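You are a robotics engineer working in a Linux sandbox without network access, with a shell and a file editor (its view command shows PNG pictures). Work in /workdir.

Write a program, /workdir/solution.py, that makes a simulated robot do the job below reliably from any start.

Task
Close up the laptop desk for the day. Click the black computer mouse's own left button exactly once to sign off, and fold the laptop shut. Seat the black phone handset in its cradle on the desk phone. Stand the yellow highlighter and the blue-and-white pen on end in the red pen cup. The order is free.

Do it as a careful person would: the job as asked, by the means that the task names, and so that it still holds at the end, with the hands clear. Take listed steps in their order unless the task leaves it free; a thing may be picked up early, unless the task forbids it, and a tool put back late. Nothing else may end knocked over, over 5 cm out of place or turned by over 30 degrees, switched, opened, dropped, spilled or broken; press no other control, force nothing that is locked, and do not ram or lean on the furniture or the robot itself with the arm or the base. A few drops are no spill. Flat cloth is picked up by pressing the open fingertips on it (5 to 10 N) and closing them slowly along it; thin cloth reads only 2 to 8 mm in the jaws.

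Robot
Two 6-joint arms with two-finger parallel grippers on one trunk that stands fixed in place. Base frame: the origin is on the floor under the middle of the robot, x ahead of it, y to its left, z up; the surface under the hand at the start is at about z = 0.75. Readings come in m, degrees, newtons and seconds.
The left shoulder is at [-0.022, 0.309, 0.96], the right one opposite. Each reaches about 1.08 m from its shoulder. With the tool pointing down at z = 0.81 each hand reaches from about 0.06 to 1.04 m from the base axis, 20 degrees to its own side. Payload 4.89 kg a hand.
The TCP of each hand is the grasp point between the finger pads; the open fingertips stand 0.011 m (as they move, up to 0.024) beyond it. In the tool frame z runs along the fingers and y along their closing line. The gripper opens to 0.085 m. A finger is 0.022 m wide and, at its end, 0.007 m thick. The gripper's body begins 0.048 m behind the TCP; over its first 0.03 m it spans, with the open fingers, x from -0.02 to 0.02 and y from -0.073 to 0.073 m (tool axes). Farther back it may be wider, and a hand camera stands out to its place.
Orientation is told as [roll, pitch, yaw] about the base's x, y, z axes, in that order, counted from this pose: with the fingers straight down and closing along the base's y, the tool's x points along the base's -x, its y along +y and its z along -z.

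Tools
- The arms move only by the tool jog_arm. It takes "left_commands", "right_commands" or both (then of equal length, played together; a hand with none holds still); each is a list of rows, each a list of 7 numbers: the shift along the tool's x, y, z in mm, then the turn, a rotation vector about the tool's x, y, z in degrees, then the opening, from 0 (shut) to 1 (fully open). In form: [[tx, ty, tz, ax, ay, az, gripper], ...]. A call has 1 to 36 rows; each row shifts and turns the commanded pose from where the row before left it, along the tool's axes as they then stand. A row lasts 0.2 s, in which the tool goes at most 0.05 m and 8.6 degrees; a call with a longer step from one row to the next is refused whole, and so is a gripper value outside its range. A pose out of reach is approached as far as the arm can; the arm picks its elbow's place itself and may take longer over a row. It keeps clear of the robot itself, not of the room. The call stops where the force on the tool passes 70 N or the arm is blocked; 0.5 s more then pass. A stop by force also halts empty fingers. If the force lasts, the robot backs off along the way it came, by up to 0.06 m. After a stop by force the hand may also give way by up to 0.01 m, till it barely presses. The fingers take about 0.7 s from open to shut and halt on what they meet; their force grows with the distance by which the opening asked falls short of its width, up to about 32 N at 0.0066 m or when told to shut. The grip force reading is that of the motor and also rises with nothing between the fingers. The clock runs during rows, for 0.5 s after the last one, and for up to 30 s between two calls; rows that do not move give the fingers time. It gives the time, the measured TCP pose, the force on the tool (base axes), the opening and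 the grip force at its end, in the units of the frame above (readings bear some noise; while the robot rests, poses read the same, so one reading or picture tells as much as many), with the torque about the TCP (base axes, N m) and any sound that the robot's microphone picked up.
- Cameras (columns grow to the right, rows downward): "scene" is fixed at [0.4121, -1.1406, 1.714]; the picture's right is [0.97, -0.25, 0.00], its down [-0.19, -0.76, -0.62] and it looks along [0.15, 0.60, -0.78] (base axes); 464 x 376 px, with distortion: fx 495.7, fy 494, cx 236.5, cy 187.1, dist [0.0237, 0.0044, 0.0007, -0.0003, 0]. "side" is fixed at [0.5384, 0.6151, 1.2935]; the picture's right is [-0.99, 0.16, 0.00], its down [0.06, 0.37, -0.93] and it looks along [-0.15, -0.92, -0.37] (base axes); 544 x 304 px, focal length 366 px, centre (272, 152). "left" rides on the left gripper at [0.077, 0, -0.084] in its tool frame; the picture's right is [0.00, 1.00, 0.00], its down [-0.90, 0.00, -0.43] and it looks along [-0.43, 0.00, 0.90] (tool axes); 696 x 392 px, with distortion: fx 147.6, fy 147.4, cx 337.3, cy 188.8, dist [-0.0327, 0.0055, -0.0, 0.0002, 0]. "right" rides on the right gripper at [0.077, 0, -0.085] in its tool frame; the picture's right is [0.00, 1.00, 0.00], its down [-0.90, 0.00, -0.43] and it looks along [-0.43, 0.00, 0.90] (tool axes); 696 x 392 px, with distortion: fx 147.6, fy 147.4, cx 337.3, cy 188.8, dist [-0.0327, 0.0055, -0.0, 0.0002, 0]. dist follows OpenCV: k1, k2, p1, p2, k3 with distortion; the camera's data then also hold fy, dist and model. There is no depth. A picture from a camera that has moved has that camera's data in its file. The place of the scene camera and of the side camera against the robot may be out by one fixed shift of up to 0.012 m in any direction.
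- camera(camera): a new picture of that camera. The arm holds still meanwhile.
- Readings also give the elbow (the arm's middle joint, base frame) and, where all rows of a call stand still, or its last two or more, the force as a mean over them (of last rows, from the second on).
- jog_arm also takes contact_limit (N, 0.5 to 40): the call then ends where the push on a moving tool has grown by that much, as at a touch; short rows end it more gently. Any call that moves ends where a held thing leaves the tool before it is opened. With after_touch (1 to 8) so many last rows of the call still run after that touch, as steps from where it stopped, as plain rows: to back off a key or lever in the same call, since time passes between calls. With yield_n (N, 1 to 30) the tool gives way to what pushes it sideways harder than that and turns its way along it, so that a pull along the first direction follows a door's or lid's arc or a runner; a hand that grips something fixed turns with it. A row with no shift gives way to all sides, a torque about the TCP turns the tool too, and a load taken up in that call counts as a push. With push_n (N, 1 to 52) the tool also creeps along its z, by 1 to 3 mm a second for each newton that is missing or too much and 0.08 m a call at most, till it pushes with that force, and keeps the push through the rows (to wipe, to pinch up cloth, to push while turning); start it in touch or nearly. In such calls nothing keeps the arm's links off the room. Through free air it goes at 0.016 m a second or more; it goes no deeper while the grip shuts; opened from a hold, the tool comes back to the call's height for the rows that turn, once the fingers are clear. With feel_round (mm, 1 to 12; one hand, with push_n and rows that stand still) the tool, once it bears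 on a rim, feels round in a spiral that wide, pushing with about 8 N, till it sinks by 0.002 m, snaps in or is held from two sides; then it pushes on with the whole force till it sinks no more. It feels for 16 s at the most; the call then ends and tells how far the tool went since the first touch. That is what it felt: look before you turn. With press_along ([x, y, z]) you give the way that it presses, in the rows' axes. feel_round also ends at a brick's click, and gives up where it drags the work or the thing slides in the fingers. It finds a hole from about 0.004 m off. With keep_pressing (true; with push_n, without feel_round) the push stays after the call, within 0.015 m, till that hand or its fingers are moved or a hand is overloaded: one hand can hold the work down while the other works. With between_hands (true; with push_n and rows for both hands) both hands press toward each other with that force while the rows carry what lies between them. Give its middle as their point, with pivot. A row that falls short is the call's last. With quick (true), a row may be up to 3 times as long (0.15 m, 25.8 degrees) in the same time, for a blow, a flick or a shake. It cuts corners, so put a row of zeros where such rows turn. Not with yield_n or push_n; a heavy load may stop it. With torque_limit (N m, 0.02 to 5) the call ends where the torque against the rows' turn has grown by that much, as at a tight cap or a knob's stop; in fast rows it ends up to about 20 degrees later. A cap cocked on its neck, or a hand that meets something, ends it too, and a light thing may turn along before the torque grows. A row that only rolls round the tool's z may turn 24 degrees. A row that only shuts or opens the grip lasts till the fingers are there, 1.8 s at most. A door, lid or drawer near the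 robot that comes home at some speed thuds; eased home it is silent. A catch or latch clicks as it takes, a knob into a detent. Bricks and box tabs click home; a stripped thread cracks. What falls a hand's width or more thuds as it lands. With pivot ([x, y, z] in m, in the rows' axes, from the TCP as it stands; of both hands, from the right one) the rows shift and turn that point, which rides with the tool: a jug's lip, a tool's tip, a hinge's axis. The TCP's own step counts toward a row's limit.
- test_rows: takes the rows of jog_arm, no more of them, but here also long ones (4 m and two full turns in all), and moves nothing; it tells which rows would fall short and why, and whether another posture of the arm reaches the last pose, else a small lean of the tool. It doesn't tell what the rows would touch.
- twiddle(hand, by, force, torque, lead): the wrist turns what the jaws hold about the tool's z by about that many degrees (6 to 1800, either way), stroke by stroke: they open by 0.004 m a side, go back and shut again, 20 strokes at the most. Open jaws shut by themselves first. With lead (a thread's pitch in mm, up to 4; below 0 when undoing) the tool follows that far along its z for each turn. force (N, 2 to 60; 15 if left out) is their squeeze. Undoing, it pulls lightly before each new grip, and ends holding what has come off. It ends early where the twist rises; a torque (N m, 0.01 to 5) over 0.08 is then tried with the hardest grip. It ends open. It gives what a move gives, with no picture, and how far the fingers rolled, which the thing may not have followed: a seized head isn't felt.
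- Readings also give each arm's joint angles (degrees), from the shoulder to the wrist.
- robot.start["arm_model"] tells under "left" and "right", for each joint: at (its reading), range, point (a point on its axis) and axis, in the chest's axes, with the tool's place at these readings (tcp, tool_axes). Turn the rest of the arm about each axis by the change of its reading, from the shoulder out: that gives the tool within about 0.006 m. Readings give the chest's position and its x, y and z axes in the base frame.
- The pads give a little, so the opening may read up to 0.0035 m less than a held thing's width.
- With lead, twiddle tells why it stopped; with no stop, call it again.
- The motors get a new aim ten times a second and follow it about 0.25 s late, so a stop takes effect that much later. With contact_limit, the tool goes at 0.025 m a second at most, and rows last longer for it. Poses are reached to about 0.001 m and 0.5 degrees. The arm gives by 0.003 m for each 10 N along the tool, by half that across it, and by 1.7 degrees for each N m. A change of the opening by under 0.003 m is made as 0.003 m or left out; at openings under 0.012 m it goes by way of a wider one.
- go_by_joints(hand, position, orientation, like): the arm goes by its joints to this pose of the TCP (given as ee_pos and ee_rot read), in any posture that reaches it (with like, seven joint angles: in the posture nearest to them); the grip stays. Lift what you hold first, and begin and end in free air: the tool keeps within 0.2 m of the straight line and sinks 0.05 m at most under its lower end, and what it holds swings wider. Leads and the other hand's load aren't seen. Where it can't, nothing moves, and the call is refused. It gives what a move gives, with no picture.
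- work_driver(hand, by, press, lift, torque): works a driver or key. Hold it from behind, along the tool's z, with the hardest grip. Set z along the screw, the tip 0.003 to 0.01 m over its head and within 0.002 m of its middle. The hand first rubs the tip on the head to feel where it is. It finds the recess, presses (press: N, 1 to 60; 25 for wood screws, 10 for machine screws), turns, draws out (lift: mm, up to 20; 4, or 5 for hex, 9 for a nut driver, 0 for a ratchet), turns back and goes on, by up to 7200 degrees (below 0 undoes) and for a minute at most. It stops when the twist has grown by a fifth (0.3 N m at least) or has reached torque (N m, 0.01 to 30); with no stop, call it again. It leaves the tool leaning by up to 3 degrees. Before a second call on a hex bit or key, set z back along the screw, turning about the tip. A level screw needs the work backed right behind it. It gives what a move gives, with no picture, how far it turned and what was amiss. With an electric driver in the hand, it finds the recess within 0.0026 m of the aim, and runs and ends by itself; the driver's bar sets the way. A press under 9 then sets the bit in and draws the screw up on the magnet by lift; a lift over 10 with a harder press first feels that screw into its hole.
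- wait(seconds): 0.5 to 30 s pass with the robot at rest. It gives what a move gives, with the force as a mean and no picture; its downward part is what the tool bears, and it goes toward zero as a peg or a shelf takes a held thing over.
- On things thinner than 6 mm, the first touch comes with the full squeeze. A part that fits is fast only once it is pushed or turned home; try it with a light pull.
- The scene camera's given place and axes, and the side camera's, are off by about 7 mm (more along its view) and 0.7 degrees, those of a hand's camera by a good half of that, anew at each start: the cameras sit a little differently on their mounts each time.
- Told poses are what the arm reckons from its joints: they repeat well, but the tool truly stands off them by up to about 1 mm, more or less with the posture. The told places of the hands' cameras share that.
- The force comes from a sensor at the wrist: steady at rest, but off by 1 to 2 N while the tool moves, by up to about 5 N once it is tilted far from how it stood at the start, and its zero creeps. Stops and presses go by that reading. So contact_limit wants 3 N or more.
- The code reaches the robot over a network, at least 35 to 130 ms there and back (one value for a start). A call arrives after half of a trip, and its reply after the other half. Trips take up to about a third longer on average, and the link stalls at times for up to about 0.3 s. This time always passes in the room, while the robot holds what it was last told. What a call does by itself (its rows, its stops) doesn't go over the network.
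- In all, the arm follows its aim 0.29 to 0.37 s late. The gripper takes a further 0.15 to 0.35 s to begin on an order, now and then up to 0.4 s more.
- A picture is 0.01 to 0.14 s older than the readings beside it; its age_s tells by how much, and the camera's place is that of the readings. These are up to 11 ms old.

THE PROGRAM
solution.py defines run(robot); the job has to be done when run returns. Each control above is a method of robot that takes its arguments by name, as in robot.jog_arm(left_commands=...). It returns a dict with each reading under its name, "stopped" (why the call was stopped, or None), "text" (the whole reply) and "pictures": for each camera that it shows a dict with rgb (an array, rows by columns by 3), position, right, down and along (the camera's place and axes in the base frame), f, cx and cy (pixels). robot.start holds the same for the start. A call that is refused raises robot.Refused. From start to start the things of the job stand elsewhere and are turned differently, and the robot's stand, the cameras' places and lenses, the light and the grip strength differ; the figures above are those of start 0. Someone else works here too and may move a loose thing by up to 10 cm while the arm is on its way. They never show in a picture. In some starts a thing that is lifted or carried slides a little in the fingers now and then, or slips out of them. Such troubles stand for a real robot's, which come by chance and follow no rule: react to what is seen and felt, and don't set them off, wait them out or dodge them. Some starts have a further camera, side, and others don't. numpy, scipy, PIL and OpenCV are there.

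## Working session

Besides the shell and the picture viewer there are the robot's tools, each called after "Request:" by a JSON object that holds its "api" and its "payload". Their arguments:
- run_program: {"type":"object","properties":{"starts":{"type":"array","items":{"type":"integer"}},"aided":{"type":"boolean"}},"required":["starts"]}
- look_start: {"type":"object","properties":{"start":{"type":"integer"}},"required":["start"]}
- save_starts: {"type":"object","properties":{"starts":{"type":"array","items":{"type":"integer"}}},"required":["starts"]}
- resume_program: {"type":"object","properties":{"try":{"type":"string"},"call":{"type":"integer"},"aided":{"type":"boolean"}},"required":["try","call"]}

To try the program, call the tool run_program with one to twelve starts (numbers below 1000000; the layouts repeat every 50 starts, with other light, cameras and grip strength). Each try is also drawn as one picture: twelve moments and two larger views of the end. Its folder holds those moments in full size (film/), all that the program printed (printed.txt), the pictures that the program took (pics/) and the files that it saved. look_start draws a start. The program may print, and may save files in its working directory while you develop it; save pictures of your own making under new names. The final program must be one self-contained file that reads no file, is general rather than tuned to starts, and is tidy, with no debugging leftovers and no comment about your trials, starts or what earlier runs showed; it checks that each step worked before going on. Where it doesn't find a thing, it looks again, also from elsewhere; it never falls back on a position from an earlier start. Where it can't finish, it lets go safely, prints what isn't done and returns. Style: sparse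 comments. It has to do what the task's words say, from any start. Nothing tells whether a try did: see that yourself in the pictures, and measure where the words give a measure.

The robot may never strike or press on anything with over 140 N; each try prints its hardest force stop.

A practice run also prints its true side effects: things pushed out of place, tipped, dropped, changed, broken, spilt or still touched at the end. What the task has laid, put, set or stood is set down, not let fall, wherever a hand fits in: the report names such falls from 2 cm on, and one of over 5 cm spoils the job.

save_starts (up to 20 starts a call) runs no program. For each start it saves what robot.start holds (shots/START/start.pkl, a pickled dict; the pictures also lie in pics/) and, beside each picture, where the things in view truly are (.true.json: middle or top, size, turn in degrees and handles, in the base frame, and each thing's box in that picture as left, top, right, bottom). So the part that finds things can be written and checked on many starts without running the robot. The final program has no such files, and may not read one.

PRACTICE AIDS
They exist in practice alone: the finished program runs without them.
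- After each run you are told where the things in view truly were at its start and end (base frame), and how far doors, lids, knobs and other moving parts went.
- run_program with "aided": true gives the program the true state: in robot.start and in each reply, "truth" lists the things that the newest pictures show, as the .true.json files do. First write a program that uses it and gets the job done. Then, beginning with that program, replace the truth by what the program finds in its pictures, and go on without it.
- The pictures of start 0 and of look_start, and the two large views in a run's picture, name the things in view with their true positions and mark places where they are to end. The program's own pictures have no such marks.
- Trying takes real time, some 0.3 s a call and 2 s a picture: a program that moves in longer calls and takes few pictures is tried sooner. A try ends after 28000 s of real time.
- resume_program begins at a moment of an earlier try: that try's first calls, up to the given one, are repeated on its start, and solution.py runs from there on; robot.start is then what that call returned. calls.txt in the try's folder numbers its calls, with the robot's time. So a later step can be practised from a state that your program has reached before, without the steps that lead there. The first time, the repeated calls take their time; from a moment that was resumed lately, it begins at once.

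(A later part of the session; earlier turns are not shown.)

```bash
cd /workdir && cat src/core.py
```

```text
"""Closes up the laptop desk with the right arm: mouse click, laptop lid, handset, highlighter and pen."""
from itertools import combinations, product

import cv2
import numpy as np
from scipy.optimize import least_squares, minimize
from scipy.spatial.transform import Rotation

X, Y, UP = np.eye(3)
DESK = 0.75
norm = np.linalg.norm


class Setback(Exception):
    """A step did not work and may be tried again."""


# ---------------------------------------------------------------- poses

def turn(axis, degrees):
    return Rotation.from_rotvec(np.radians(degrees) * np.asarray(axis, float)).as_matrix()


def level(degrees):
    return turn(UP, degrees)[:, 0]


def bearing(v):
    return np.degrees(np.arctan2(v[1], v[0]))


def pose(R=np.eye(3), p=(0, 0, 0)):
    T = np.eye(4)
    T[:3, :3], T[:3, 3] = R, p
    return T


def placed(x, y, z, yaw):
    return pose(turn(UP, yaw), (x, y, z))


def shifted(T, v):
    T = T.copy()
    T[..., :3, 3] += v
    return T


def apply(T, points):
    return np.asarray(points) @ T[:3, :3].T + T[:3, 3]


def pointing(heading, tilt=0, roll=0):
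    """Tool axes with the fingers tilted from straight down toward the heading."""
    return turn(UP, heading) @ turn(Y, 180 - tilt) @ turn(UP, roll)


def line(A, B, step=0.02, swing=4.0):
    spin = Rotation.from_matrix(A[:3, :3].T @ B[:3, :3]).as_rotvec()
    n = int(np.ceil(max(norm(B[:3, 3] - A[:3, 3]) / step, np.degrees(norm(spin)) / swing, 1)))
    s = np.linspace(0, 1, n + 1)[:, None]
    path = shifted(np.repeat(A[None], n + 1, 0), s * (B[:3, 3] - A[:3, 3]))
    path[:, :3, :3] = A[:3, :3] @ Rotation.from_rotvec(s * spin).as_matrix()
    return path


def sweep(A, B, bulge, long_way):
    """From A to B, turning about the vertical by the short or the long way, and bowed out by bulge."""
    q = Rotation.from_matrix(B[:3, :3] @ A[:3, :3].T).as_quat(canonical=True)
    yaw = 2 * np.arctan2(q[2], q[3])
    lean = Rotation.from_matrix(turn(UP, -np.degrees(yaw)) @ B[:3, :3] @ A[:3, :3].T).as_rotvec()
    yaw -= long_way * np.copysign(2 * np.pi, yaw)
    way = B[:3, 3] - A[:3, 3]
    n = int(np.ceil(max((norm(way) + np.pi * norm(bulge)) / 0.02, np.degrees(np.hypot(yaw, norm(lean))) / 4, 1)))
    s = np.linspace(0, 1, n + 1)[:, None]
    path = shifted(np.repeat(A[None], n + 1, 0), s * way + np.sin(np.pi * s) * bulge)
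    path[:, :3, :3] = (Rotation.from_rotvec(s * yaw * UP) * Rotation.from_rotvec(s * lean)).as_matrix() @ A[:3, :3]
    return path


# ---------------------------------------------------------------- shapes

class Box:
    def __init__(self, frame, low, high):
        low, high = np.array(low, float), np.array(high, float)
        self.inverse = np.linalg.inv(frame @ pose(p=(low + high) / 2))
        self.half = (high - low) / 2

    def distance(self, points):
        d = abs(apply(self.inverse, points)) - self.half
        return norm(np.maximum(d, 0), axis=-1) + np.minimum(d.max(-1), 0)


class Cup:
    FLOOR, RIM, FOOT_RADIUS, RIM_RADIUS = DESK + 0.007, DESK + 0.105, 0.030, 0.0417

    def __init__(self, xy, hollow=False):
        self.xy, self.hollow = np.array(xy[:2]), hollow

    @classmethod
    def radius(cls, z):
        return np.interp(z, (DESK, cls.RIM), (cls.FOOT_RADIUS, cls.RIM_RADIUS))

    def distance(self, points):
        out = norm(points[..., :2] - self.xy, axis=-1) - self.radius(points[..., 2])
        out = abs(out) if self.hollow else np.maximum(out, 0)
        return np.hypot(out, np.maximum(points[..., 2] - self.RIM, 0)) - 0.0015


def balls(T, half, radius):
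    """Spheres that fill a box."""
    ticks = [np.linspace(radius - h, h - radius, int(np.ceil(max(h - radius, 0) / radius)) + 1) for h in half]
    centres = apply(T, list(product(*ticks)))
    return np.c_[centres, np.full(len(centres), radius)]


# ---------------------------------------------------------------- the arm

FULL_WIDTH = 0.085
UPPER_ARM, FOREARM, ARM_OFFSET, WRIST, HAND = 0.425, 0.392, 0.134, 0.1, 0.242
JOINT_LOW = np.array([-150, -80, 8, -55, 15, -172])
JOINT_HIGH = np.array([150, 100, 160, 262, 165, 172])


def fingertip(width):
    """How far the fingertips stand beyond the TCP."""
    return np.sqrt(0.0575 ** 2 - (width / 2 - 0.0055) ** 2) - 0.033


def hand_balls(width):
    a, e = width / 2, fingertip(width)
    knuckle = 0.8 * (1 - width / FULL_WIDTH) - 0.12
    crank = np.array([0.0306 + 0.0317 * np.cos(knuckle), -0.0835 + 0.0317 * np.sin(knuckle)])
    outer, inner = np.array([a + 0.0257, e - 0.051]), np.array([a + 0.0077, e - 0.0445])
    side = [(x, a + 0.0035, e - d, 0.0037) for x in (-0.0078, 0.0078) for d in (0.003, 0.012, 0.021, 0.030)]
    side += [(x, *(inner + s * (outer - inner)), 0.007) for x in (-0.007, 0.007) for s in (0, 0.5, 1)]
    side += [(x, *(outer + s * (crank - outer)), 0.009) for x in (-0.006, 0.006) for s in (0.35, 0.7, 1)]
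    side += [(x, *(inner + s * ((0.013, -0.078) - inner)), 0.007) for x in (-0.013, 0.013) for s in (0, 0.35, 0.7)]
    side += [(0, 0.018, -0.085, 0.027), (-0.04, 0.007, -0.092, 0.016), (-0.04, 0.007, -0.11, 0.016)]
    middle = [(0, 0, z, 0.041) for z in (-0.115, -0.14, -0.165)] + [(0, 0, z, 0.046) for z in (-0.195, -0.225, -0.255)]
    middle += [(0.083, 0, -0.099, 0.026), (0.055, 0, -0.11, 0.014)]
    return np.vstack([side, np.array(side) * (1, -1, 1, 1), middle])


def solve_joints(T, base):
    """Joint angles and link spheres of the elbow-up posture for a batch of tool poses."""
    z = T[:, :3, 2]
    w = T[:, :3, 3] - HAND * z - base
    pan = np.arctan2(w[:, 1], w[:, 0]) - np.arcsin(ARM_OFFSET / np.maximum(norm(w[:, :2], axis=1), ARM_OFFSET))
    ahead = np.stack([np.cos(pan), np.sin(pan), 0 * pan], 1)
    left = np.cross(UP, ahead)
    pitch = np.arctan2(-(z * ahead).sum(1), -z[:, 2])
    link = np.cos(pitch)[:, None] * ahead - np.sin(pitch)[:, None] * UP
    end = w - WRIST * link - ARM_OFFSET * left
    bend = np.arccos(np.clip(((end ** 2).sum(1) - UPPER_ARM ** 2 - FOREARM ** 2) / (2 * UPPER_ARM * FOREARM), -1, 1))
    lift = np.arctan2((end * ahead).sum(1), end[:, 2]) - np.arctan2(FOREARM * np.sin(bend),
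                                                                    UPPER_ARM + FOREARM * np.cos(bend))
    roll = np.arctan2((T[:, :3, 1] * link).sum(1), -(T[:, :3, 0] * link).sum(1))
    yaw = np.arccos(np.clip((z * left).sum(1), -1, 1))
    q = np.degrees(np.stack([pan, lift, bend, lift + bend - pitch, yaw, roll], 1))
    q[:, 3] = (q[:, 3] + 76) % 360 - 76
    elbow = UPPER_ARM * (np.sin(lift)[:, None] * ahead + np.cos(lift)[:, None] * UP)
    parts = [(elbow * s + 0.138 * left, 0.06) for s in np.linspace(0, 1, 8)]
    parts += [(elbow + s * left, 0.065) for s in (0.07, 0)]
    parts += [(elbow + (end - elbow) * s + 0.007 * left, 0.05 - 0.01 * s) for s in np.linspace(0.12, 0.88, 7)]
    parts += [(end + s * left, 0.041) for s in (-0.02, 0.01, 0.045)]
    parts += [(w - s * link + t * left, 0.044) for s, t in ((0.1, -0.05), (0.1, -0.015), (0.1, 0.02), (0.05, 0), (-0.015, 0))]
    return q, np.stack([c for c, _ in parts], 1) + base, np.array([r for _, r in parts])


class Arm:
    """The right arm, with the obstacles that it has to keep clear of."""

    def __init__(self, robot):
        self.robot, self.reply = robot, robot.start
        self.base = np.add(robot.start["chest position"], robot.start["arm_model"]["right"]["point"][0])
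        self.opening = FULL_WIDTH
        self.load = np.zeros((0, 4))
        self.obstacles = {
            "stand": [Box(pose(), (-0.3, -0.65, 0), (0.2, 0.65, 0.8)), Box(pose(), (-0.2, -0.06, 0), (0.04, 0.06, 2))],
            "desk": [Box(pose(), (-1, -2, 0), (2, 2, DESK))]}

    @property
    def pose(self):
        return self.pose_of("right")

    @property
    def force(self):
        return np.array(self.reply["right_ft_force"])

    @property
    def width(self):
        return self.reply["right_width"]

    def pose_of(self, hand):
        R = Rotation.from_euler("xyz", self.reply[hand + "_ee_rot"], degrees=True).as_matrix()
        return pose(R @ pointing(0), self.reply[hand + "_ee_pos"])

    def clearance(self, T, opening=None, load=None, ignore=(), extra=()):
        """Free room at each tool pose; being 5 degrees from a joint's limit counts as 1 cm."""
        T = np.asarray(T)
        hand = np.vstack([hand_balls(self.opening if opening is None else opening),
                          self.load if load is None else load])
        q, links, link_radii = solve_joints(T, self.base)
        room = 0.002 * np.minimum(q - JOINT_LOW, JOINT_HIGH - q).min(1)
        ok = room > 0
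        centres = np.concatenate([hand[:, :3] @ T[ok, :3, :3].transpose(0, 2, 1) + T[ok, None, :3, 3], links[ok]], 1)
        radii = np.r_[hand[:, 3], link_radii]
        shapes = [s for name, group in self.obstacles.items() if name not in ignore for s in group] + list(extra)
        for shape in shapes:
            room[ok] = np.minimum(room[ok], (shape.distance(centres) - radii).min(1))
        low = np.nonzero(hand[:, 2] > -0.17)[0]
        own = np.concatenate([links[ok, :19], np.broadcast_to(self.base - 0.08 * UP, (ok.sum(), 1, 3))], 1)
        gaps = norm(centres[:, low, None] - own[:, None], axis=3) - hand[low, 3, None] - np.r_[link_radii[:19], 0.09]
        room[ok] = np.minimum(room[ok], gaps.min((1, 2), initial=1) - 0.005)
        return room

    def path_clearance(self, path, **options):
        if len(path) > 1 and abs(np.diff(solve_joints(path, self.base)[0], axis=0)).max() > 25:
            return -1
        return self.clearance(path, **options).min()

    def effort(self, T):
        """The largest joint move that leads to each pose."""
        return abs(solve_joints(np.asarray(T), self.base)[0] - solve_joints(self.pose[None], self.base)[0]).max(1)

    def route(self, goal, start=None, **options):
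        """The lowest clear path to the goal, or None."""
        start = self.pose if start is None else start
        ends = self.clearance([start, goal], **options)
        if ends[1] < 0.002:
            return None
        best, best_room = None, min(0.006, ends.min() - 0.001)
        low = min(start[2, 3], goal[2, 3])
        ways = [(rise, bulge) for rise in (0, 0.04, 0.08, 0.13, 0.19, 0.26)
                for bulge in [0 * X] + [r * level(a) for r in (0.06, 0.13) for a in range(0, 360, 60)]]
        for rise, bulge in sorted(ways, key=lambda way: way[0] + 0.6 * norm(way[1])):
            A, B = (shifted(T, max(low + rise - T[2, 3], 0) * UP) for T in (start, goal))
            for long_way in (False, True):
                path = np.concatenate([line(start, A)[:-1], sweep(A, B, bulge, long_way), line(B, goal)[1:]])
                room = self.path_clearance(path, **options)
                if room >= min(0.018, ends.min() - 0.001):
                    return path
                if room > best_room:
                    best, best_room = path, room
        return best

    def jog(self, rows, hand="right", **options):
        """Plays rows of shifts and turns; false if a call was stopped."""
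        grip = self.opening / FULL_WIDTH if hand == "right" else 1
        rows = [[float(v) for v in (*row, grip)] for row in rows]
        for i in range(0, len(rows), 36):
            self.reply = self.robot.jog_arm(**{hand + "_commands": rows[i:i + 36]}, **options)
            if self.reply["stopped"]:
                return False
        return True

    def follow(self, path, hand="right", **options):
        steps = np.linalg.inv(path[:-1]) @ path[1:]
        spins = Rotation.from_matrix(steps[:, :3, :3]).as_rotvec(degrees=True)
        return self.jog(np.c_[1000 * steps[:, :3, 3], spins], hand, **options)

    def move(self, goal, step=0.02, **options):
        return self.follow(line(self.pose, goal, step), **options)

    def travel(self, goal):
        path = self.route(goal)
        if path is None:
            raise Setback("no clear way")
        if not self.follow(path[np.r_[0:len(path) - 1:2, -1]]):
            raise Setback("stopped on the way: " + self.reply["stopped"])
        if norm(self.pose[:3, 3] - goal[:3, 3]) > 0.01:
            raise Setback("the arm fell short")

    def settle(self, goal):
        for _ in range(2):
            if norm(self.pose[:3, 3] - goal[:3, 3]) > 0.0008:
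                self.move(goal)

    def feel(self, shift, limit, step=0.001):
        """Moves by shift till a touch; true if there was one."""
        return not self.move(shifted(self.pose, shift), step, contact_limit=limit)

    def grip(self, opening):
        self.opening = opening
        self.jog([[0] * 6])
```

```bash
cd /workdir && cat src/view.py && cat src/fake_eye.py
```

```text
# ---------------------------------------------------------------- pictures

def corners(half):
    return np.array(list(product((-1, 1), repeat=3))) * half


def hand_parts(width):
    """Convex pieces that cover the gripper, in the tool's frame."""
    a, e = width / 2, fingertip(width)
    finger = [(0.012, a - 0.001, e + 0.001), (0.012, a + 0.009, e + 0.001), (0.012, a + 0.012, e - 0.04), (0.012, a - 0.001, e - 0.04)]
    links = [(0.021, a - 0.001, e - 0.038), (0.016, a + 0.033, e - 0.043), (0.021, 0.004, -0.075), (0.016, 0.08, -0.09)]
    body = [(0.03, 0.022, -0.052), (0.03, -0.022, -0.052), (0.04, 0.04, -0.1), (0.04, -0.04, -0.1)]
    return [np.vstack([part * (x, y, 1) for x in (1, -1)]) for part in np.array([finger, links, body]) for y in (1, -1)]


class View:
    """A picture of the hand's camera, split into layers that read NaN where the gripper is in the way."""

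    def __init__(self, picture, tool, width, mount):
        axes = np.transpose([picture["right"], picture["down"], picture["along"]])
        self.told = pose(Rotation.from_matrix(axes).as_matrix(), picture["position"])
        self.tool, self.mount = tool, mount
        self.focal = np.array([picture["f"], picture.get("fy", picture["f"])])
        self.centre = np.array([picture["cx"], picture["cy"]])
        self.lens = picture.get("dist", np.zeros(5))
        rgb = picture["rgb"].astype(np.float32)
        hidden = np.zeros(rgb.shape[:2], np.uint8)
        for part in hand_parts(width):
            cv2.fillConvexPoly(hidden, cv2.convexHull(np.int32(self.project(apply(tool, part)))), 1)
        hidden = cv2.dilate(hidden, np.ones((5, 5))) > 0
        grey = rgb.mean(2)
        plain = ~hidden & (np.ptp(rgb, axis=2) < 0.2 * grey)
        rgb /= np.median(rgb[plain & (grey >= np.percentile(grey[plain], 80))], axis=0)
        rgb[hidden] = np.nan
        r, g, b = rgb.transpose(2, 0, 1)
        self.layers = {"light": rgb.mean(2), "red": (r - np.maximum(g, b)) / (r + 0.2),
                       "yellow": (np.minimum(r, g) - b) / (g + 0.3), "blue": (b - np.maximum(r, g)) / (b + 0.2)}
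        self.layers["log"] = np.log(self.layers["light"] + 0.05)

    @property
    def camera(self):
        return self.told @ self.mount

    @property
    def origin(self):
        return self.camera[:3, 3]

    def ideal(self, points):
        local = apply(np.linalg.inv(self.camera), points)
        return local[..., :2] / np.maximum(local[..., 2:], 1e-4)

    def project(self, points):
        xy = self.ideal(points)
        square = np.minimum((xy ** 2).sum(-1, keepdims=True), 12)
        k1, k2, p1, p2, k3 = self.lens
        scale = 1 + square * (k1 + square * (k2 + square * k3)) + 2 * (xy @ (p2, p1))[..., None]
        return np.clip((xy * scale + square * (p2, p1)) * self.focal + self.centre, -4000, 4000)

    def read(self, layer, pixels):
        grid = np.float32(pixels).reshape(-1, pixels.shape[-2], 2)
        return cv2.remap(self.layers[layer], grid, None, cv2.INTER_LINEAR, borderValue=np.nan).reshape(pixels.shape[:-1])

    def sample(self, layer, points):
        return self.read(layer, self.project(points))


class Grid:
    """A level sheet of points."""

    def __init__(self, low, high, step):
        self.low, self.step = np.array(low), step
        self.xy = np.stack(np.meshgrid(*(np.arange(a, b, step) for a, b in zip(low, high))), -1)

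    def at(self, z):
        return np.dstack([self.xy, np.full(self.xy.shape[:2], z)])

    def point(self, cell, z):
        return np.r_[self.low + self.step * np.asarray(cell), z]


def matches(views):
    """Spots on the desk that two views share, each as placed by either view."""
    grid, z = Grid((0.15, -0.95), (1.05, 0.25), 0.002), DESK + 0.015
    sheets = []
    for view in views:
        sheet = view.sample("log", grid.at(z))
        seen = np.isfinite(sheet) & (norm(grid.xy - view.origin[:2], axis=2) < 1.5 * (view.origin[2] - z))
        sheet = cv2.GaussianBlur(np.nan_to_num(sheet), (0, 0), 0.8)
        sheet = np.uint8(np.clip(128 + 110 * (sheet - cv2.GaussianBlur(sheet, (0, 0), 6)), 0, 255))
        sheets.append((sheet, cv2.erode(np.uint8(seen), np.ones((17, 17)))))
    for i, j in combinations(range(len(views)), 2):
        (A, seen_a), (B, seen_b) = sheets[i], sheets[j]
        a = cv2.goodFeaturesToTrack(A, 120, 0.08, 6, mask=seen_a & seen_b, blockSize=7)
        if a is None:
            continue
        b = cv2.calcOpticalFlowPyrLK(A, B, a, None, winSize=(15, 15), maxLevel=2)[0]
        back = cv2.calcOpticalFlowPyrLK(B, A, b, None, winSize=(15, 15), maxLevel=2)[0]
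        for p, q, r in zip(a[:, 0], b[:, 0], back[:, 0]):
            if norm(p - r) < 0.3 and norm(p - q) < 10:
                patches = cv2.getRectSubPix(A, (13, 13), p), cv2.getRectSubPix(B, (13, 13), q)
                if cv2.matchTemplate(*patches, cv2.TM_CCOEFF_NORMED)[0, 0] > 0.85:
                    yield (views[i].told, views[j].told), (apply(np.linalg.inv(views[i].camera), grid.point(p, z)),
                                                           apply(np.linalg.inv(views[j].camera), grid.point(q, z)))


def nudge(x):
    """A pose from a shift in mm and a turn in degrees."""
    return pose(Rotation.from_rotvec(x[3:], degrees=True).as_matrix(), np.divide(x[:3], 1000))


def find_mount(views):
    """How the camera sits on the hand: the offset at which the rays to shared spots meet."""
    pairs = list(matches(views))
    if len(pairs) < 20:
        return np.eye(4)
    told, rays = (np.array(column) for column in zip(*pairs))
    rays /= norm(rays, axis=2, keepdims=True)

    def misses(x):
        cameras = told @ nudge(x)
        u, v = np.einsum("nkij,nkj->kni", cameras[..., :3, :3], rays)
        base = cameras[:, 1, :3, 3] - cameras[:, 0, :3, 3]
        gap = (np.cross(u, v) * base).sum(1) / np.hypot(norm(np.cross(base, u), axis=1), norm(np.cross(base, v), axis=1))
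        return np.r_[gap / 0.0014, x[:3] / 4, x[3:] / 0.4]

    rough = least_squares(misses, np.zeros(6), loss="soft_l1", f_scale=3).x
    return nudge(least_squares(misses, rough, loss="cauchy").x)


import pickle
LOG=open('log.txt','a',buffering=1)
def print(*a): LOG.write(' '.join(map(str,a))+'\n')
class Eye:
    def __init__(s, robot, arm):
        s.robot, s.arm, s.T, s.n = robot, arm, {}, 0
        s.take(robot.start)
        for k in ('jog_arm', 'camera'):
            s.wrap(k)
    def wrap(s, k):
        f = getattr(s.robot, k)
        def g(**a):
            r = f(**a); s.take(r)
            if r['stopped'] and ('contact_limit' not in a or 'left the' in r['stopped']): print('  STOP', r['stopped'][:70], r.get('right_ee_pos'), r.get('time'))
            if r.get('heard'): print('  HEARD', r['heard'], r.get('time'))
            return r
        setattr(s.robot, k, g)
    def take(s, r):
        for t in r.get('truth') or []:
            o = s.T.get(t['name']); c = lambda t: np.array(t.get('centre', t.get('top')))
            if o is not None and norm(c(o) - c(t)) > 0.004 and t['name'] != 'laptop lid' and not len(s.arm.load) and s.arm.opening > 0 and 'cap' not in t['name']:
                print('  moved', t['name'], c(o), '->', c(t), o.get('yaw'), t.get('yaw'), t.get('tilt'), 'tcp', r.get('right_ee_pos'), r.get('time'))
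            s.T[t['name']] = t
    def look(s, tag):
        r = s.robot.camera(camera='right'); p = dict(r['pictures']['right'])
        p.update(pose=s.arm.pose, width=s.arm.width, truth=dict(s.T), tag=tag); p.pop('rgb'); s.n += 1
        pickle.dump(p, open('%02d_%s.pkl' % (s.n, tag.replace(' ', '_')), 'wb'))
        print('look', s.n, tag)
        return p
    def calibrate(s): pass
    def room(s): return s.phone() @ placed(-0.185, -0.141, 0, 0)
    def phone(s): t = s.T['phone cradle']; return placed(*t['top'][:2], DESK, t['yaw'] + 90)
    def laptop(s): t = s.T['laptop lid']; return placed(t['pivot'][0] - 0.109, t['centre'][1], DESK, 0), t['now']
    def mouse(s):
        l, r = (np.array(s.T['computer mouse %s key' % k]['centre']) for k in ('left', 'right'))
        t = s.T.get('computer mouse'); yaw = t['yaw'] + 90 if t else 30
        c = t['centre'] if t else (l + r) / 2 - 0.0258 * level(yaw)
        return placed(c[0], c[1], 0.753, yaw)
    def cup(s): return np.array(s.T['pen cup']['centre'])
    def stick(s, k):
        t = s.T[{'handset': 'phone handset'}.get(k.name, k.name)]
        if k is HANDSET:
            if t['tilt'] > 10: raise Setback('handset lies %s' % t)
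            return placed(*t['centre'], t['yaw'] + 90)
        head = level(t['yaw'] + 180) if k is HIGHLIGHTER else level(t['yaw'] - 90)
        return pose(np.c_[UP, np.cross(head, UP), head], np.array(t['centre']) - head * (0.004 if k is HIGHLIGHTER else 0))
```

```bash
cd /workdir && cat src/job.py
```

```text
# ---------------------------------------------------------------- the job

class Stick:
    """A long thing. Its frame has z along it toward its head and y across its wider side."""

    def __init__(self, name, size, colour=None, mark=0):
        self.name, self.half, self.colour, self.mark = name, np.array(size) / 2, colour, mark

    def box(self, T):
        return Box(T, -self.half, self.half)

    def balls(self, T):
        return balls(T, self.half, min(self.half[0], 0.007))


HANDSET = Stick("handset", (0.026, 0.046, 0.150))
HIGHLIGHTER = Stick("highlighter", (0.016, 0.024, 0.081), "yellow", 0.052)
PEN = Stick("pen", (0.0095, 0.0095, 0.140), "blue", 0.048)
POCKET_FLOOR, POCKET_RIM = 0.012, 0.042
LID_LENGTH, HINGE = 0.22, np.array([0.109, 0, 0.024])


def furniture(room):
    """What stands round the work, in the frame of the copier's front left foot."""
    desk = room @ placed(0, 0, 0, 50)
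    return {
        "copier": [Box(room, (0, -0.39, 0), (0.36, 0, 0.275)), Box(room, (0.003, -0.39, 0), (0.36, -0.007, 0.288)),
                   Box(room, (-0.025, -0.33, 0), (0, -0.06, 0.12)), Box(room, (-0.043, -0.365, 0.2), (0, -0.02, 0.265)),
                   Box(room, (0.012, -0.39, 0.27), (0.35, -0.053, 0.34))],
        "wall": [Box(desk, (0.365, -1, 0), (1, 2, 1)), Box(desk, (0.22, -1, 0.56), (1, 2, 1))],
        "lamp": [Box(desk, (-0.02, 0.09, 0.565), (0.4, 0.165, 0.7))],
        "plant": [Box(desk, (0.23, -0.35, 0), (0.4, -0.15, 0.55))],
        "keyboard": [Box(desk @ placed(-0.037, 0.393, 0, 17), (0, 0, 0), (0.155, 0.45, 0.025))],
        "stapler": [Box(desk @ placed(-0.24, -0.035, 0, 35), (-0.08, -0.02, 0), (0.08, 0.02, 0.06))],
        "cables": [Box(desk, (0.12, 0.44, 0), (0.34, 0.72, 0.035))]}


def lid_frame(laptop, angle):
    """Origin on the hinge, -x along the lid, z out of its back."""
    return laptop @ pose(turn(Y, angle), HINGE)


def side_grasps(stick, T, tilts, depths):
    """Tool poses, in the frame of a lying stick, that take it near one end with a corner of the pads."""
    for sign, tilt, depth in product((1, -1), tilts, depths):
        along = -sign * T[:3, 2]
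        across = np.cross(UP, along)
        width = 2 * abs(across @ T[:3, :3]) @ stick.half
        height = 2 * abs(T[2, :3]) @ stick.half
        if stick is PEN:
            width, height, depth = 2 * stick.half[0], 2 * stick.half[0], depth + (sign < 0) * 0.012
        R = pointing(bearing(along), tilt, 180)
        corner = T[:3, 3] - along * (stick.half[2] - depth) + (0.001 - height / 2) * UP
        yield np.linalg.inv(T) @ pose(R, corner - R @ (-0.011, 0, fingertip(width))), width, sign, tilt, depth


def top_grasp(tilt):
    """The tool pose, in the frame of the standing handset, that takes its upper end by the narrow sides."""
    R = pointing(0, tilt)
    return pose(R, (HANDSET.half[2] - 0.018) * UP - R @ (0, 0, fingertip(0.046) - 0.017))


def leaning(foot, side, back):
    R = turn(X, -side) @ turn(Y, -back)
    return pose(R, foot + HANDSET.half[2] * R[:, 2])


def on_end(grasp, sign, half, heading, lean, foot):
    """The tool pose that stands a held stick on foot, with its top leaning away from the hand."""
    up = grasp[2, :3] * sign
    flat = Z_TOOL - up * up[2] if abs(up[2]) < 0.999 else -X
    flat = flat / norm(flat)
    R = turn(UP, heading) @ turn(Y, lean) @ np.array([flat, np.cross(up, flat), up])
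    return pose(R, foot - R @ apply(np.linalg.inv(grasp), -sign * half[2] * UP))


Z_TOOL = UP


class Job:
    def __init__(self, robot):
        self.robot, self.arm = robot, Arm(robot)
        self.eye = Eye(robot, self.arm)
        self.clicked = False

    # ------------------------------------------------------------ looking

    def park_left_arm(self):
        self.arm.follow(line(self.arm.pose_of("left"), pose(pointing(0), (0.42, 0.48, 1.2)), 0.04), hand="left")

    def survey(self):
        self.arm.move(shifted(self.arm.pose, [0.43, -0.52, 1.12] - self.arm.pose[:3, 3]), 0.04)
        for x, y, z, heading, tilt in SURVEY:
            self.arm.follow(line(self.arm.pose, pose(pointing(heading, tilt), (x, y, z)), 0.04, 8))
            self.eye.look("survey")
        self.eye.calibrate()
        self.arm.obstacles.update(furniture(self.eye.room()))
        self.note_laptop()
        self.note_phone()
        self.note_mouse()
        self.note_cup()
        for stick in (HANDSET, HIGHLIGHTER, PEN):
            self.note_stick(stick)

    def view(self, target, distance, zenith, headings, tag):
        """Takes a picture of the target from the first of these headings that can be reached."""
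        for extra, heading in product((0, 0.04, 0.08), headings):
            R = pointing(heading, zenith - 10)
            camera = target - (distance + extra) * pointing(heading, zenith)[:, 2]
            goal = pose(R, camera - R @ (0.077, 0, -0.084))
            if self.arm.clearance([goal])[0] > 0.02 and self.arm.route(goal) is not None:
                self.arm.travel(goal)
                return self.eye.look(tag)

    def note_laptop(self):
        self.laptop, self.lid_angle = self.eye.laptop()
        self.arm.obstacles["laptop"] = [Box(self.laptop, (-0.11, -0.175, 0), (0.115, 0.175, 0.018))]
        self.arm.obstacles["lid"] = [Box(lid_frame(self.laptop, self.lid_angle), (-LID_LENGTH, -0.175, -0.006),
                                         (0, 0.175, 0.006))]

    def note_phone(self):
        self.phone = self.eye.phone()
        self.arm.obstacles["cradle"] = [Box(self.phone, (-0.088, -0.03, 0), (0.076, 0.03, POCKET_RIM))]
        self.arm.obstacles["phone"] = [Box(self.phone, (-0.088, -0.14, 0), (0.08, -0.032, 0.055)),
                                       Box(self.phone, (-0.04, -0.14, 0), (0.08, -0.032, 0.075)),
                                       Box(self.phone, (0.01, -0.14, 0), (0.08, -0.032, 0.092))]

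    def note_mouse(self):
        self.mouse = self.eye.mouse()
        self.arm.obstacles["mouse"] = [Box(self.mouse, (-0.053, -0.031, 0), (0.053, 0.031, 0.038))]

    def note_cup(self):
        self.cup = self.eye.cup()
        self.arm.obstacles["cup"] = [Cup(self.cup)]

    def note_stick(self, stick):
        T = self.eye.stick(stick)
        self.arm.obstacles[stick.name] = [stick.box(T)]
        return T

    # ------------------------------------------------------------ mouse

    def click_mouse(self):
        arm = self.arm
        yaw = bearing(self.mouse[:3, 0])
        for heading in (yaw - 110, yaw + 110, yaw):
            self.view(apply(self.mouse, (0, 0, 0.02)), 0.19, 20, (heading, heading + 25, heading - 25), "mouse")
        self.note_mouse()
        hover = shifted(self.mouse @ pose(pointing(0), (0.043, 0.019, 0.031 + fingertip(0))), 0.03 * UP)
        arm.opening = 0
        arm.travel(hover)
        self.eye.look("mouse hover")
        self.note_mouse()
        hover = shifted(self.mouse @ pose(pointing(0), (0.043, 0.019, 0.031 + fingertip(0))), 0.03 * UP)
        arm.travel(hover)
        arm.move(shifted(hover, -0.022 * UP))
        arm.settle(shifted(hover, -0.022 * UP))
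        arm.jog([[0, 0, 1.5, 0, 0, 0]] * 12 + [[0, 0, -10, 0, 0, 0]] * 3, contact_limit=4, after_touch=3)
        print("mouse:", arm.reply["stopped"], arm.reply.get("heard"))
        self.clicked = arm.reply.get("heard")
        arm.move(shifted(hover, 0.02 * UP))

    # ------------------------------------------------------------ laptop

    def lid_stroke(self, offset, R):
        tips = np.array(list(product((-0.011, 0.011), (-0.007, 0.007), (fingertip(0),)))) @ R.T
        spots = [(self.lid_angle + 7, 0.245), (self.lid_angle + 7, 0.22)]
        spots += [(a, 0.195) for a in np.linspace(self.lid_angle + 7, 1, int(self.lid_angle / 1.5) + 5)]
        path = []
        for angle, radius in spots:
            lid = lid_frame(self.laptop, angle)
            behind = 0.006 - ((tips - tips.mean(0)) @ lid[:3, 2]).min()
            path.append(pose(R, apply(lid, (-radius, offset, behind)) - tips.mean(0)))

    def close_laptop(self):
        arm = self.arm
        arm.opening = 0
        yaw = bearing(self.laptop[:3, 0])
        options = []
        for offset, tilt, roll in product(np.arange(-0.12, 0.13, 0.03), (5, 15, 22), (0, 90, -90)):
            path = self.lid_stroke(offset, pointing(yaw, tilt, roll))
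            room = arm.path_clearance(path[::3], ignore=("lid", "laptop", "desk"))
            if room > 0.008:
                options.append((min(room, 0.035) - 0.08 * abs(offset) - 0.0001 * abs(roll) - 0.0005 * abs(tilt - 15), path))
        for _, path in sorted(options, key=lambda o: -o[0])[:6]:
            if arm.route(path[0]) is not None:
                break
        else:
            raise Setback("no room to fold the lid")
        arm.travel(path[0])
        arm.move(path[2], contact_limit=8)
        arm.follow(path[2:], contact_limit=30)
        print("lid", arm.reply["stopped"], arm.force)
        touched = arm.feel(-0.012 * UP, 7)
        print("lid", touched, arm.force, arm.pose[:3, 3] - path[-1][:3, 3])
        arm.move(shifted(arm.pose, 0.08 * UP))
        self.eye.look("laptop shut")
        self.note_laptop()

    # ------------------------------------------------------------ carrying

    def pick(self, stick, T, grasp, width):
        """Takes the stick at T; the hand ends just above where it was."""
        arm = self.arm
        goal = T @ grasp
        standing = abs(T[2, 2]) > 0.7
        arm.opening = min(FULL_WIDTH, width + 0.024)
        arm.travel(shifted(goal, 0.06 * UP))
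        self.eye.look(stick.name + " hover")
        now = self.note_stick(stick)
        if norm(now[:3, 3] - T[:3, 3]) > 0.004 or abs(now[:3, 1] @ T[:3, 1]) < 0.995:
            raise Setback("the %s has moved" % stick.name)
        above = 0 if standing else 0.006
        if not arm.move(shifted(goal, above * UP), 0.005, contact_limit=5):
            arm.move(shifted(goal, 0.06 * UP))
            raise Setback("the fingers met something")
        arm.settle(shifted(goal, above * UP))
        if not standing:
            touched = arm.feel(-0.012 * UP, 3)
            print("touch", touched, arm.force, (arm.pose[:3, 3] - goal[:3, 3]).round(4))
            extension = (fingertip(width) - fingertip(arm.opening)) * -goal[2, 2]
            arm.jog([[*(1000 * (extension + 0.0007 + max(arm.force[2], 0) * 0.00025) * goal[2, :3]), 0, 0, 0]])
        self.eye.look(stick.name + " open")
        arm.grip(0)
        print("grip", arm.width, arm.reply["right_finger_force"], arm.force, (arm.pose[:3, 3] - goal[:3, 3]).round(4))
        self.eye.look(stick.name + " shut")
        grasp = np.linalg.inv(T) @ arm.pose
        held = arm.move(shifted(arm.pose, 0.06 * UP))
        self.eye.look(stick.name + " lifted")
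        if not held or abs(arm.width - width + 0.0015) > 0.004:
            raise Setback("lost the %s: %s %s" % (stick.name, arm.reply["stopped"], arm.width))
        del arm.obstacles[stick.name]
        arm.load = stick.balls(np.linalg.inv(grasp))
        return grasp

    def release(self, width, away):
        arm = self.arm
        arm.grip(min(FULL_WIDTH, width))
        arm.load = arm.load[:0]
        arm.move(shifted(arm.pose, away), 0.01)

    # ------------------------------------------------------------ handset

    def cradle_way(self, grasp):
        """The best score, entry pose and seat pose; the handset may lean a little to keep the wrist off the copier."""
        ways = list(product((0, 2, 4, 6), (0, 2), (0, 0.005, 0.01), (0, 3, 6)))
        entries, seats = [], []
        for side, back, drop, more in ways:
            foot = POCKET_FLOOR + drop + 0.0003 * side
            offset = np.tan(np.radians((back, -side, 0))) * (POCKET_RIM - foot) / 2
            seats.append(self.phone @ leaning(offset + foot * UP, side, back) @ grasp)
            entries.append(self.phone @ leaning((POCKET_RIM + 0.009) * UP, side, back + more) @ grasp)
        rooms = self.arm.clearance(entries + seats, 0.062, np.zeros((0, 4)), ("handset",)).reshape(2, -1).min(0)
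        scores = np.minimum(rooms, 0.022) - np.array(ways) @ (0.001, 0.001, 0.6, 0.0005)
        best = np.argmax(np.where(rooms > 0.004, scores, -1))
        return scores[best] if rooms[best] > 0.004 else -1, entries[best], seats[best], (ways[best], rooms[best].round(4))

    def seat_handset(self):
        arm = self.arm
        arm.opening = FULL_WIDTH
        self.view(apply(self.phone, (0, -0.05, 0.05)), 0.27, 40, [bearing(self.phone[:3, 0]) + d for d in (0, -15, 15)], "phone")
        self.note_phone()
        T = self.note_stick(HANDSET)
        for heading in (-140, -60, 30):
            self.view(T[:3, 3], 0.26, 25, (heading, heading + 25, heading - 25), "handset")
        T = self.note_stick(HANDSET)
        options, width = [], 0.046
        for tilt in range(0, 29, 4):
            grasp = top_grasp(tilt)
            score, entry, seat, info = self.cradle_way(grasp)
            for flip in (0, 180):
                H = T @ pose(turn(UP, flip))
                room = arm.path_clearance(line(H @ grasp, shifted(H @ grasp, 0.06 * UP)), opening=width + 0.024, ignore=("handset",))
                swing = abs(np.diff(solve_joints(np.array([H @ grasp, seat]), arm.base)[0], axis=0)).max()
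                if room > 0.008 and score > -1:
                    options.append((score + 0.5 * min(room, 0.025) - 0.00002 * swing, H, grasp, entry, (tilt, info, room)))
        for _, H, grasp, entry, info in sorted(options, key=lambda o: -o[0]):
            load = HANDSET.balls(np.linalg.inv(grasp))
            if arm.route(shifted(entry, -0.05 * self.phone[:3, 0] + 0.006 * UP), shifted(H @ grasp, 0.06 * UP), opening=width, load=load, ignore=("handset",)) is not None:
                break
        else:
            raise Setback("no grasp leads to the cradle")
        print("handset", info)
        grasp = self.pick(HANDSET, H, grasp, width)
        _, entry, seat, info = self.cradle_way(grasp)
        arm.travel(shifted(entry, 0.006 * UP - 0.05 * self.phone[:3, 0]))
        self.eye.look("cradle before")
        arm.move(entry)
        arm.settle(entry)
        self.eye.look("cradle over")
        touched = not arm.move(seat, 0.0015, contact_limit=4) or arm.feel(-0.003 * UP, 4)
        print("seat", touched, arm.force, (arm.pose[:3, 3] - seat[:3, 3]).round(4), arm.reply["stopped"])
        self.eye.look("cradle in")
        if arm.pose[2, 3] > seat[2, 3] + 0.015:
            raise Setback("not in the pocket")
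        arm.jog([[*(1000 * max(arm.force[2] - 1, 0) * 0.00025 * seat[2, :3]), 0, 0, 0]])
        self.release(width + 0.016, 0.03 * UP - 0.03 * self.phone[:3, 0])
        arm.obstacles["handset"] = [HANDSET.box(self.phone @ pose(p=(POCKET_FLOOR + 0.075) * UP))]
        self.eye.look("cradle after")

    # ------------------------------------------------------------ pens

    def cup_places(self, stick, grasp, width, sign, headings, others):
        """Scores and tool poses at which the held stick is let go in the cup."""
        arm = self.arm
        lean = 14
        load = stick.balls(np.linalg.inv(grasp))
        drops = np.array([0, 0.003, 0.006, 0.009, 0.012, 0.03, 0.06])
        places = []
        for heading, out in product(headings, (0.004, 0.010)):
            foot = np.r_[self.cup[:2], Cup.FLOOR + stick.half[0] * np.sin(np.radians(lean))] + out * level(heading)
            places.append((heading, on_end(grasp, sign, stick.half, heading, lean, foot)))
        poses = [shifted(T, d * UP) for _, T in places for d in drops]
        ignore = ("cup", "desk", "pen", "highlighter")
        rooms = arm.clearance(poses, width + 0.008, load, ignore, [Cup(self.cup, True)] + others).reshape(len(places), -1)
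        wide = arm.clearance(poses, width + 0.008, load[:0], ("cup", "pen", "highlighter")).reshape(len(places), -1).min(1)
        for (heading, T), room, far in zip(places, rooms, wide):
            fits = np.nonzero(np.minimum.accumulate(room[::-1])[::-1][:5] > 0.002)[0]
            if len(fits) and far > 0.012:
                drop = drops[fits[0]]
                yield min(far, 0.03) - 1.5 * drop + 2 * min(room[fits[0]:].min(), 0.006), shifted(T, drop * UP), drop, heading

    def stand_in_cup(self, stick):
        arm = self.arm
        arm.opening = FULL_WIDTH
        self.view(np.r_[self.cup[:2], Cup.RIM], 0.2, 0, (-150, 150, -90, 90, 0), "cup")
        self.note_cup()
        T = self.note_stick(stick)
        self.view(T[:3, 3], 0.22, 10, (0, 45, -45, 90, -90), stick.name)
        T = self.note_stick(stick)
        others = self.in_cup
        options = []
        tilts, depths = ((40, 50, 60), (0.014,)) if stick is HIGHLIGHTER else ((20, 30, 40), (0.022,))
        for grasp, width, sign, tilt, depth in side_grasps(stick, T, tilts, depths):
            goal = T @ grasp
            room = arm.path_clearance(line(goal, shifted(goal, 0.06 * UP)), opening=width + 0.024, ignore=(stick.name, "desk"))
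            places = list(self.cup_places(stick, grasp, width, sign, range(0, 360, 20), others)) if room > 0.006 else []
            if places:
                swing = abs(solve_joints(np.array([p[1] for p in places]), arm.base)[0] - solve_joints(goal[None], arm.base)[0]).max(1)
                options += [(p[0] + min(room, 0.025) + 0.008 * sign - 0.0001 * s, grasp, width, sign, p, tilt) for p, s in zip(places, swing)]
        for score, grasp, width, sign, (_, place, drop, heading), tilt in sorted(options, key=lambda o: -o[0])[:12]:
            load = stick.balls(np.linalg.inv(grasp))
            if arm.route(shifted(place, (0.125 - drop) * UP), shifted(T @ grasp, 0.06 * UP), opening=width, load=load, ignore=(stick.name,)) is not None:
                break
        else:
            raise Setback("no grasp leads to the cup")
        print(stick.name, "tilt", tilt, "sign", sign, "drop", drop, "heading", heading, len(options))
        self.pick(stick, T, grasp, width)
        arm.travel(shifted(place, (0.125 - drop) * UP))
        self.eye.look("cup over")
        before = self.cup
        self.note_cup()
        place = shifted(place, np.r_[(self.cup - before)[:2], 0])
        arm.move(shifted(place, (0.125 - drop) * UP))
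        touched = not arm.move(shifted(place, 0.015 * UP), 0.005, contact_limit=3) or arm.feel(-(0.015 + (0 if drop else 0.002)) * UP, 3)
        print("cup", touched, arm.force, (arm.pose[:3, 3] - place[:3, 3]).round(4), arm.reply["stopped"])
        self.eye.look("cup in")
        self.in_cup = others + [stick.box(place @ np.linalg.inv(grasp))]
        self.release(width + 0.008, 0.05 * UP - 0.02 * place[:3, 2])
        arm.obstacles[stick.name] = self.in_cup[-1:]
        self.eye.look("cup after")

    def run(self):
        self.in_cup = []
        self.park_left_arm()
        self.survey()
        for step in (self.click_mouse, self.close_laptop, self.seat_handset,
                     lambda: self.stand_in_cup(HIGHLIGHTER), lambda: self.stand_in_cup(PEN)):
            for _ in range(4):
                try:
                    step()
                    break
                except Setback as trouble:
                    print("SETBACK", trouble)
                    self.eye.look("setback")
                    self.arm.load = self.arm.load[:0]
                    self.arm.grip(0.06)
                    self.eye.look("setback open")
                    self.arm.move(shifted(self.arm.pose, 0.06 * UP))
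                    self.eye.look("setback up")
        self.arm.opening = FULL_WIDTH
        self.view(np.r_[self.cup[:2], Cup.RIM], 0.24, 0, (-150, 150, -90, 90, 0), "cup end")


SURVEY = ((0.45, -0.56, 1.04, 0, 0), (0.55, -0.52, 1.04, -15, 35), (0.52, -0.46, 1.04, -85, 25),
          (0.44, -0.28, 1.04, -140, 25), (0.46, -0.12, 1.04, 0, 0), (0.48, -0.3, 1.04, 70, 25))


def run(robot):
    Job(robot).run()
```

```bash
cd /workdir && cat tools/vt.py tools/runs.py tools/mont.py tools/mock.py tools/mockrun.py tools/tab.py
```

```text
"""test helpers: builds the module from src and loads runs as Views"""
import sys,types,time,warnings; sys.path.insert(0,'/workdir/tools')
from runs import *; from mont import mont
import cv2
src=''.join(open(f'/workdir/src/{n}.py').read() for n in('core','view','vision') if os.path.exists(f'/workdir/src/{n}.py'))
open('/tmp/vmod.py','w').write(src); sys.path.insert(0,'/tmp'); from vmod import *; import vmod
np.set_printoptions(precision=1,suppress=True,linewidth=200)
RUNS=sorted(glob.glob('/workdir/runs/00[89]_*'))
def mount_of(run,L):
    f='/workdir/v/mount_'+os.path.basename(run)+'.npy'
    if not os.path.exists(f): np.save(f,find_mount([View(p,p['pose'],p['width'],np.eye(4)) for p in L if p['tag']=='survey']))
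    return np.load(f)
def views(run,tags=None):
    L=looks(run); M=mount_of(run,L); out=[]
    for p in L:
        if tags is None or p['tag'] in tags:
            v=View(p,p['pose'],p['width'],M); v.p=p; v.tag=p['tag']; v.truth=p['truth']; out.append(v)
    return out
def six(M): return np.r_[M[:3,3]*1000,Rotation.from_matrix(M[:3,:3]).as_rotvec(degrees=True)*10]
def show(v,gamma=.6): return (255*(v.p['rgb'][:,:,::-1]/255.)**gamma).astype(np.uint8)
def zoom(v,X,half=50,s=4,pts=(),gamma=.6,gain=1):
    c=v.project(np.array(X)).astype(int)-half; im=cv2.warpAffine(v.p['rgb'][:,:,::-1],np.array([[s,0,(.5-c[0])*s-.5],[0,s,(.5-c[1])*s-.5]],float),(2*half*s,2*half*s),flags=cv2.INTER_CUBIC)
    im=(255*np.clip(im/255.*gain,0,1)**gamma).astype(np.uint8)
    for P,col in pts:
        for q in (v.project(np.array(P).reshape(-1,3))-c+.5)*s: cv2.circle(im,tuple(q.astype(int)),1,col,-1)
    return im
import sys,glob,pickle,os,json,numpy as np
sys.path.insert(0,'/workdir/tools')
from geo import load
def looks(run):
    """the looks of a run, with rgb"""
    if not os.path.isdir(run): run=glob.glob(f'/workdir/runs/{run}')[0]
    pk=sorted(glob.glob(run+'/[0-9]*_*.pkl'),key=lambda f:int(os.path.basename(f).split('_')[0])); pn=sorted(glob.glob(run+'/pics/*_right.png'))[1:]
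    out=[]
    for a,b in zip(pk,pn):
        p=pickle.load(open(a,'rb')); p['rgb']=load(b)['rgb']; p['file']=b; out.append(p)
    return out
import sys,cv2,numpy as np
def mont(files,out,cols=2,scale=1.0,gamma=1.0):
    ims=[cv2.imread(f) if isinstance(f,str) else f for f in files]
    ims=[cv2.resize(i,None,fx=scale,fy=scale,interpolation=cv2.INTER_CUBIC) for i in ims]
    if gamma!=1: ims=[(255*(i/255.)**gamma).astype(np.uint8) for i in ims]
    h=max(i.shape[0] for i in ims); w=max(i.shape[1] for i in ims)
    rows=(len(ims)+cols-1)//cols
    M=np.zeros((rows*h,cols*w,3),np.uint8)
    for k,i in enumerate(ims):
        M[k//cols*h:k//cols*h+i.shape[0],k%cols*w:k%cols*w+i.shape[1]]=i
    cv2.imwrite(out,M)
if __name__=='__main__':
    mont(sys.argv[5:],sys.argv[1],int(sys.argv[2]),float(sys.argv[3]),float(sys.argv[4]))
"""kinematic stand-in for the robot: checks planning offline"""
import sys,pickle,time,numpy as np; sys.path.insert(0,'tools')
from tab import truth
from scipy.spatial.transform import Rotation as Rot
R0=np.diag([-1.,1,-1])
def full(n):
    T,Z=truth(n),truth(0); d=np.subtract(T['phone cradle']['top'],Z['phone cradle']['top'])
    for k,t in Z.items():
        if k not in T: T[k]={a:(list(np.add(b,d)) if a in('centre','pivot') else b) for a,b in t.items()}
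    return T
class Mock:
    def __init__(s,n):
        s.start=pickle.load(open(f'/workdir/shots/{n}/start.pkl','rb')); s.start['truth']=list(full(n).values()); s.start['text']=''; s.r=dict(s.start); s.r.pop('truth'); s.rows=0
    def camera(s,camera): return dict(stopped=None,pictures={camera:dict(rgb=0)})
    def jog_arm(s,**k):
        r=dict(s.r)
        for h in('left','right'):
            rows=k.get(h+'_commands')
            if not rows: continue
            p=np.array(r[h+'_ee_pos']); R=Rot.from_euler('xyz',r[h+'_ee_rot'],degrees=True).as_matrix()@R0
            for w in rows:
                assert np.linalg.norm(w[:3])<=50 and np.linalg.norm(w[3:6])<=8.6,w
                p=p+R@w[:3]/1000; R=R@Rot.from_rotvec(w[3:6],degrees=True).as_matrix(); s.rows+=1
            r[h+'_ee_pos']=list(p); r[h+'_ee_rot']=list(Rot.from_matrix(R@R0).as_euler('xyz',degrees=True))
            g=rows[-1][6]*.085
            if h=='right':
                if g>0: r['right_width']=g
                elif len(rows)==1 and not any(rows[0]): r['right_width']=r['right_width']-.0245
        if k.get('contact_limit')==30:
            r['truth']=[dict(t,now=0) for t in s.start['truth'] if t['name']=='laptop lid']
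        s.r=r; return r
import sys,os,time; sys.path.insert(0,'tools'); sys.path.insert(0,'.')
from mock import *; import solution as S
ms=[Mock(int(n)) for n in sys.argv[1:]]
os.makedirs('/tmp/w',exist_ok=True); os.chdir('/tmp/w')
for n,m in zip(sys.argv[1:],ms):
    t=time.time(); print('== start',n); S.run(m); print('rows',m.rows,'cpu',time.time()-t)
import json,pickle,glob,os,sys
import numpy as np
def truth(n):
    T={}
    for f in glob.glob(f'shots/{n}/pics/*.true.json'):
        for t in json.load(open(f))['things']: T[t['name']]=t
    return T
if __name__=='__main__':
    ns=sorted(int(x) for x in os.listdir('shots'))
    names=set()
    for n in ns: names|=set(truth(n))
    print(names)
    for nm in ['computer mouse','computer mouse left key','phone handset','phone cradle','laptop lid','highlighter','pen','pen cup','task lamp head','laser copier power key']:
        print('==',nm)
        for n in ns:
            t=truth(n).get(nm)
            if t is None: print(n,None); continue
            print(n,{k:v for k,v in t.items() if k not in('name','box','moves')})
    for n in ns:
        s=pickle.load(open(f'shots/{n}/start.pkl','rb'))
        print(n,s['left_ee_pos'],s['right_ee_pos'],s['left_ee_rot'],s['right_ee_rot'],s['chest position'],{k:(v['rgb'].shape[:2],v['f'],list(map(float,v['position']))) for k,v in s['pictures'].items() if k!='left'})
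```

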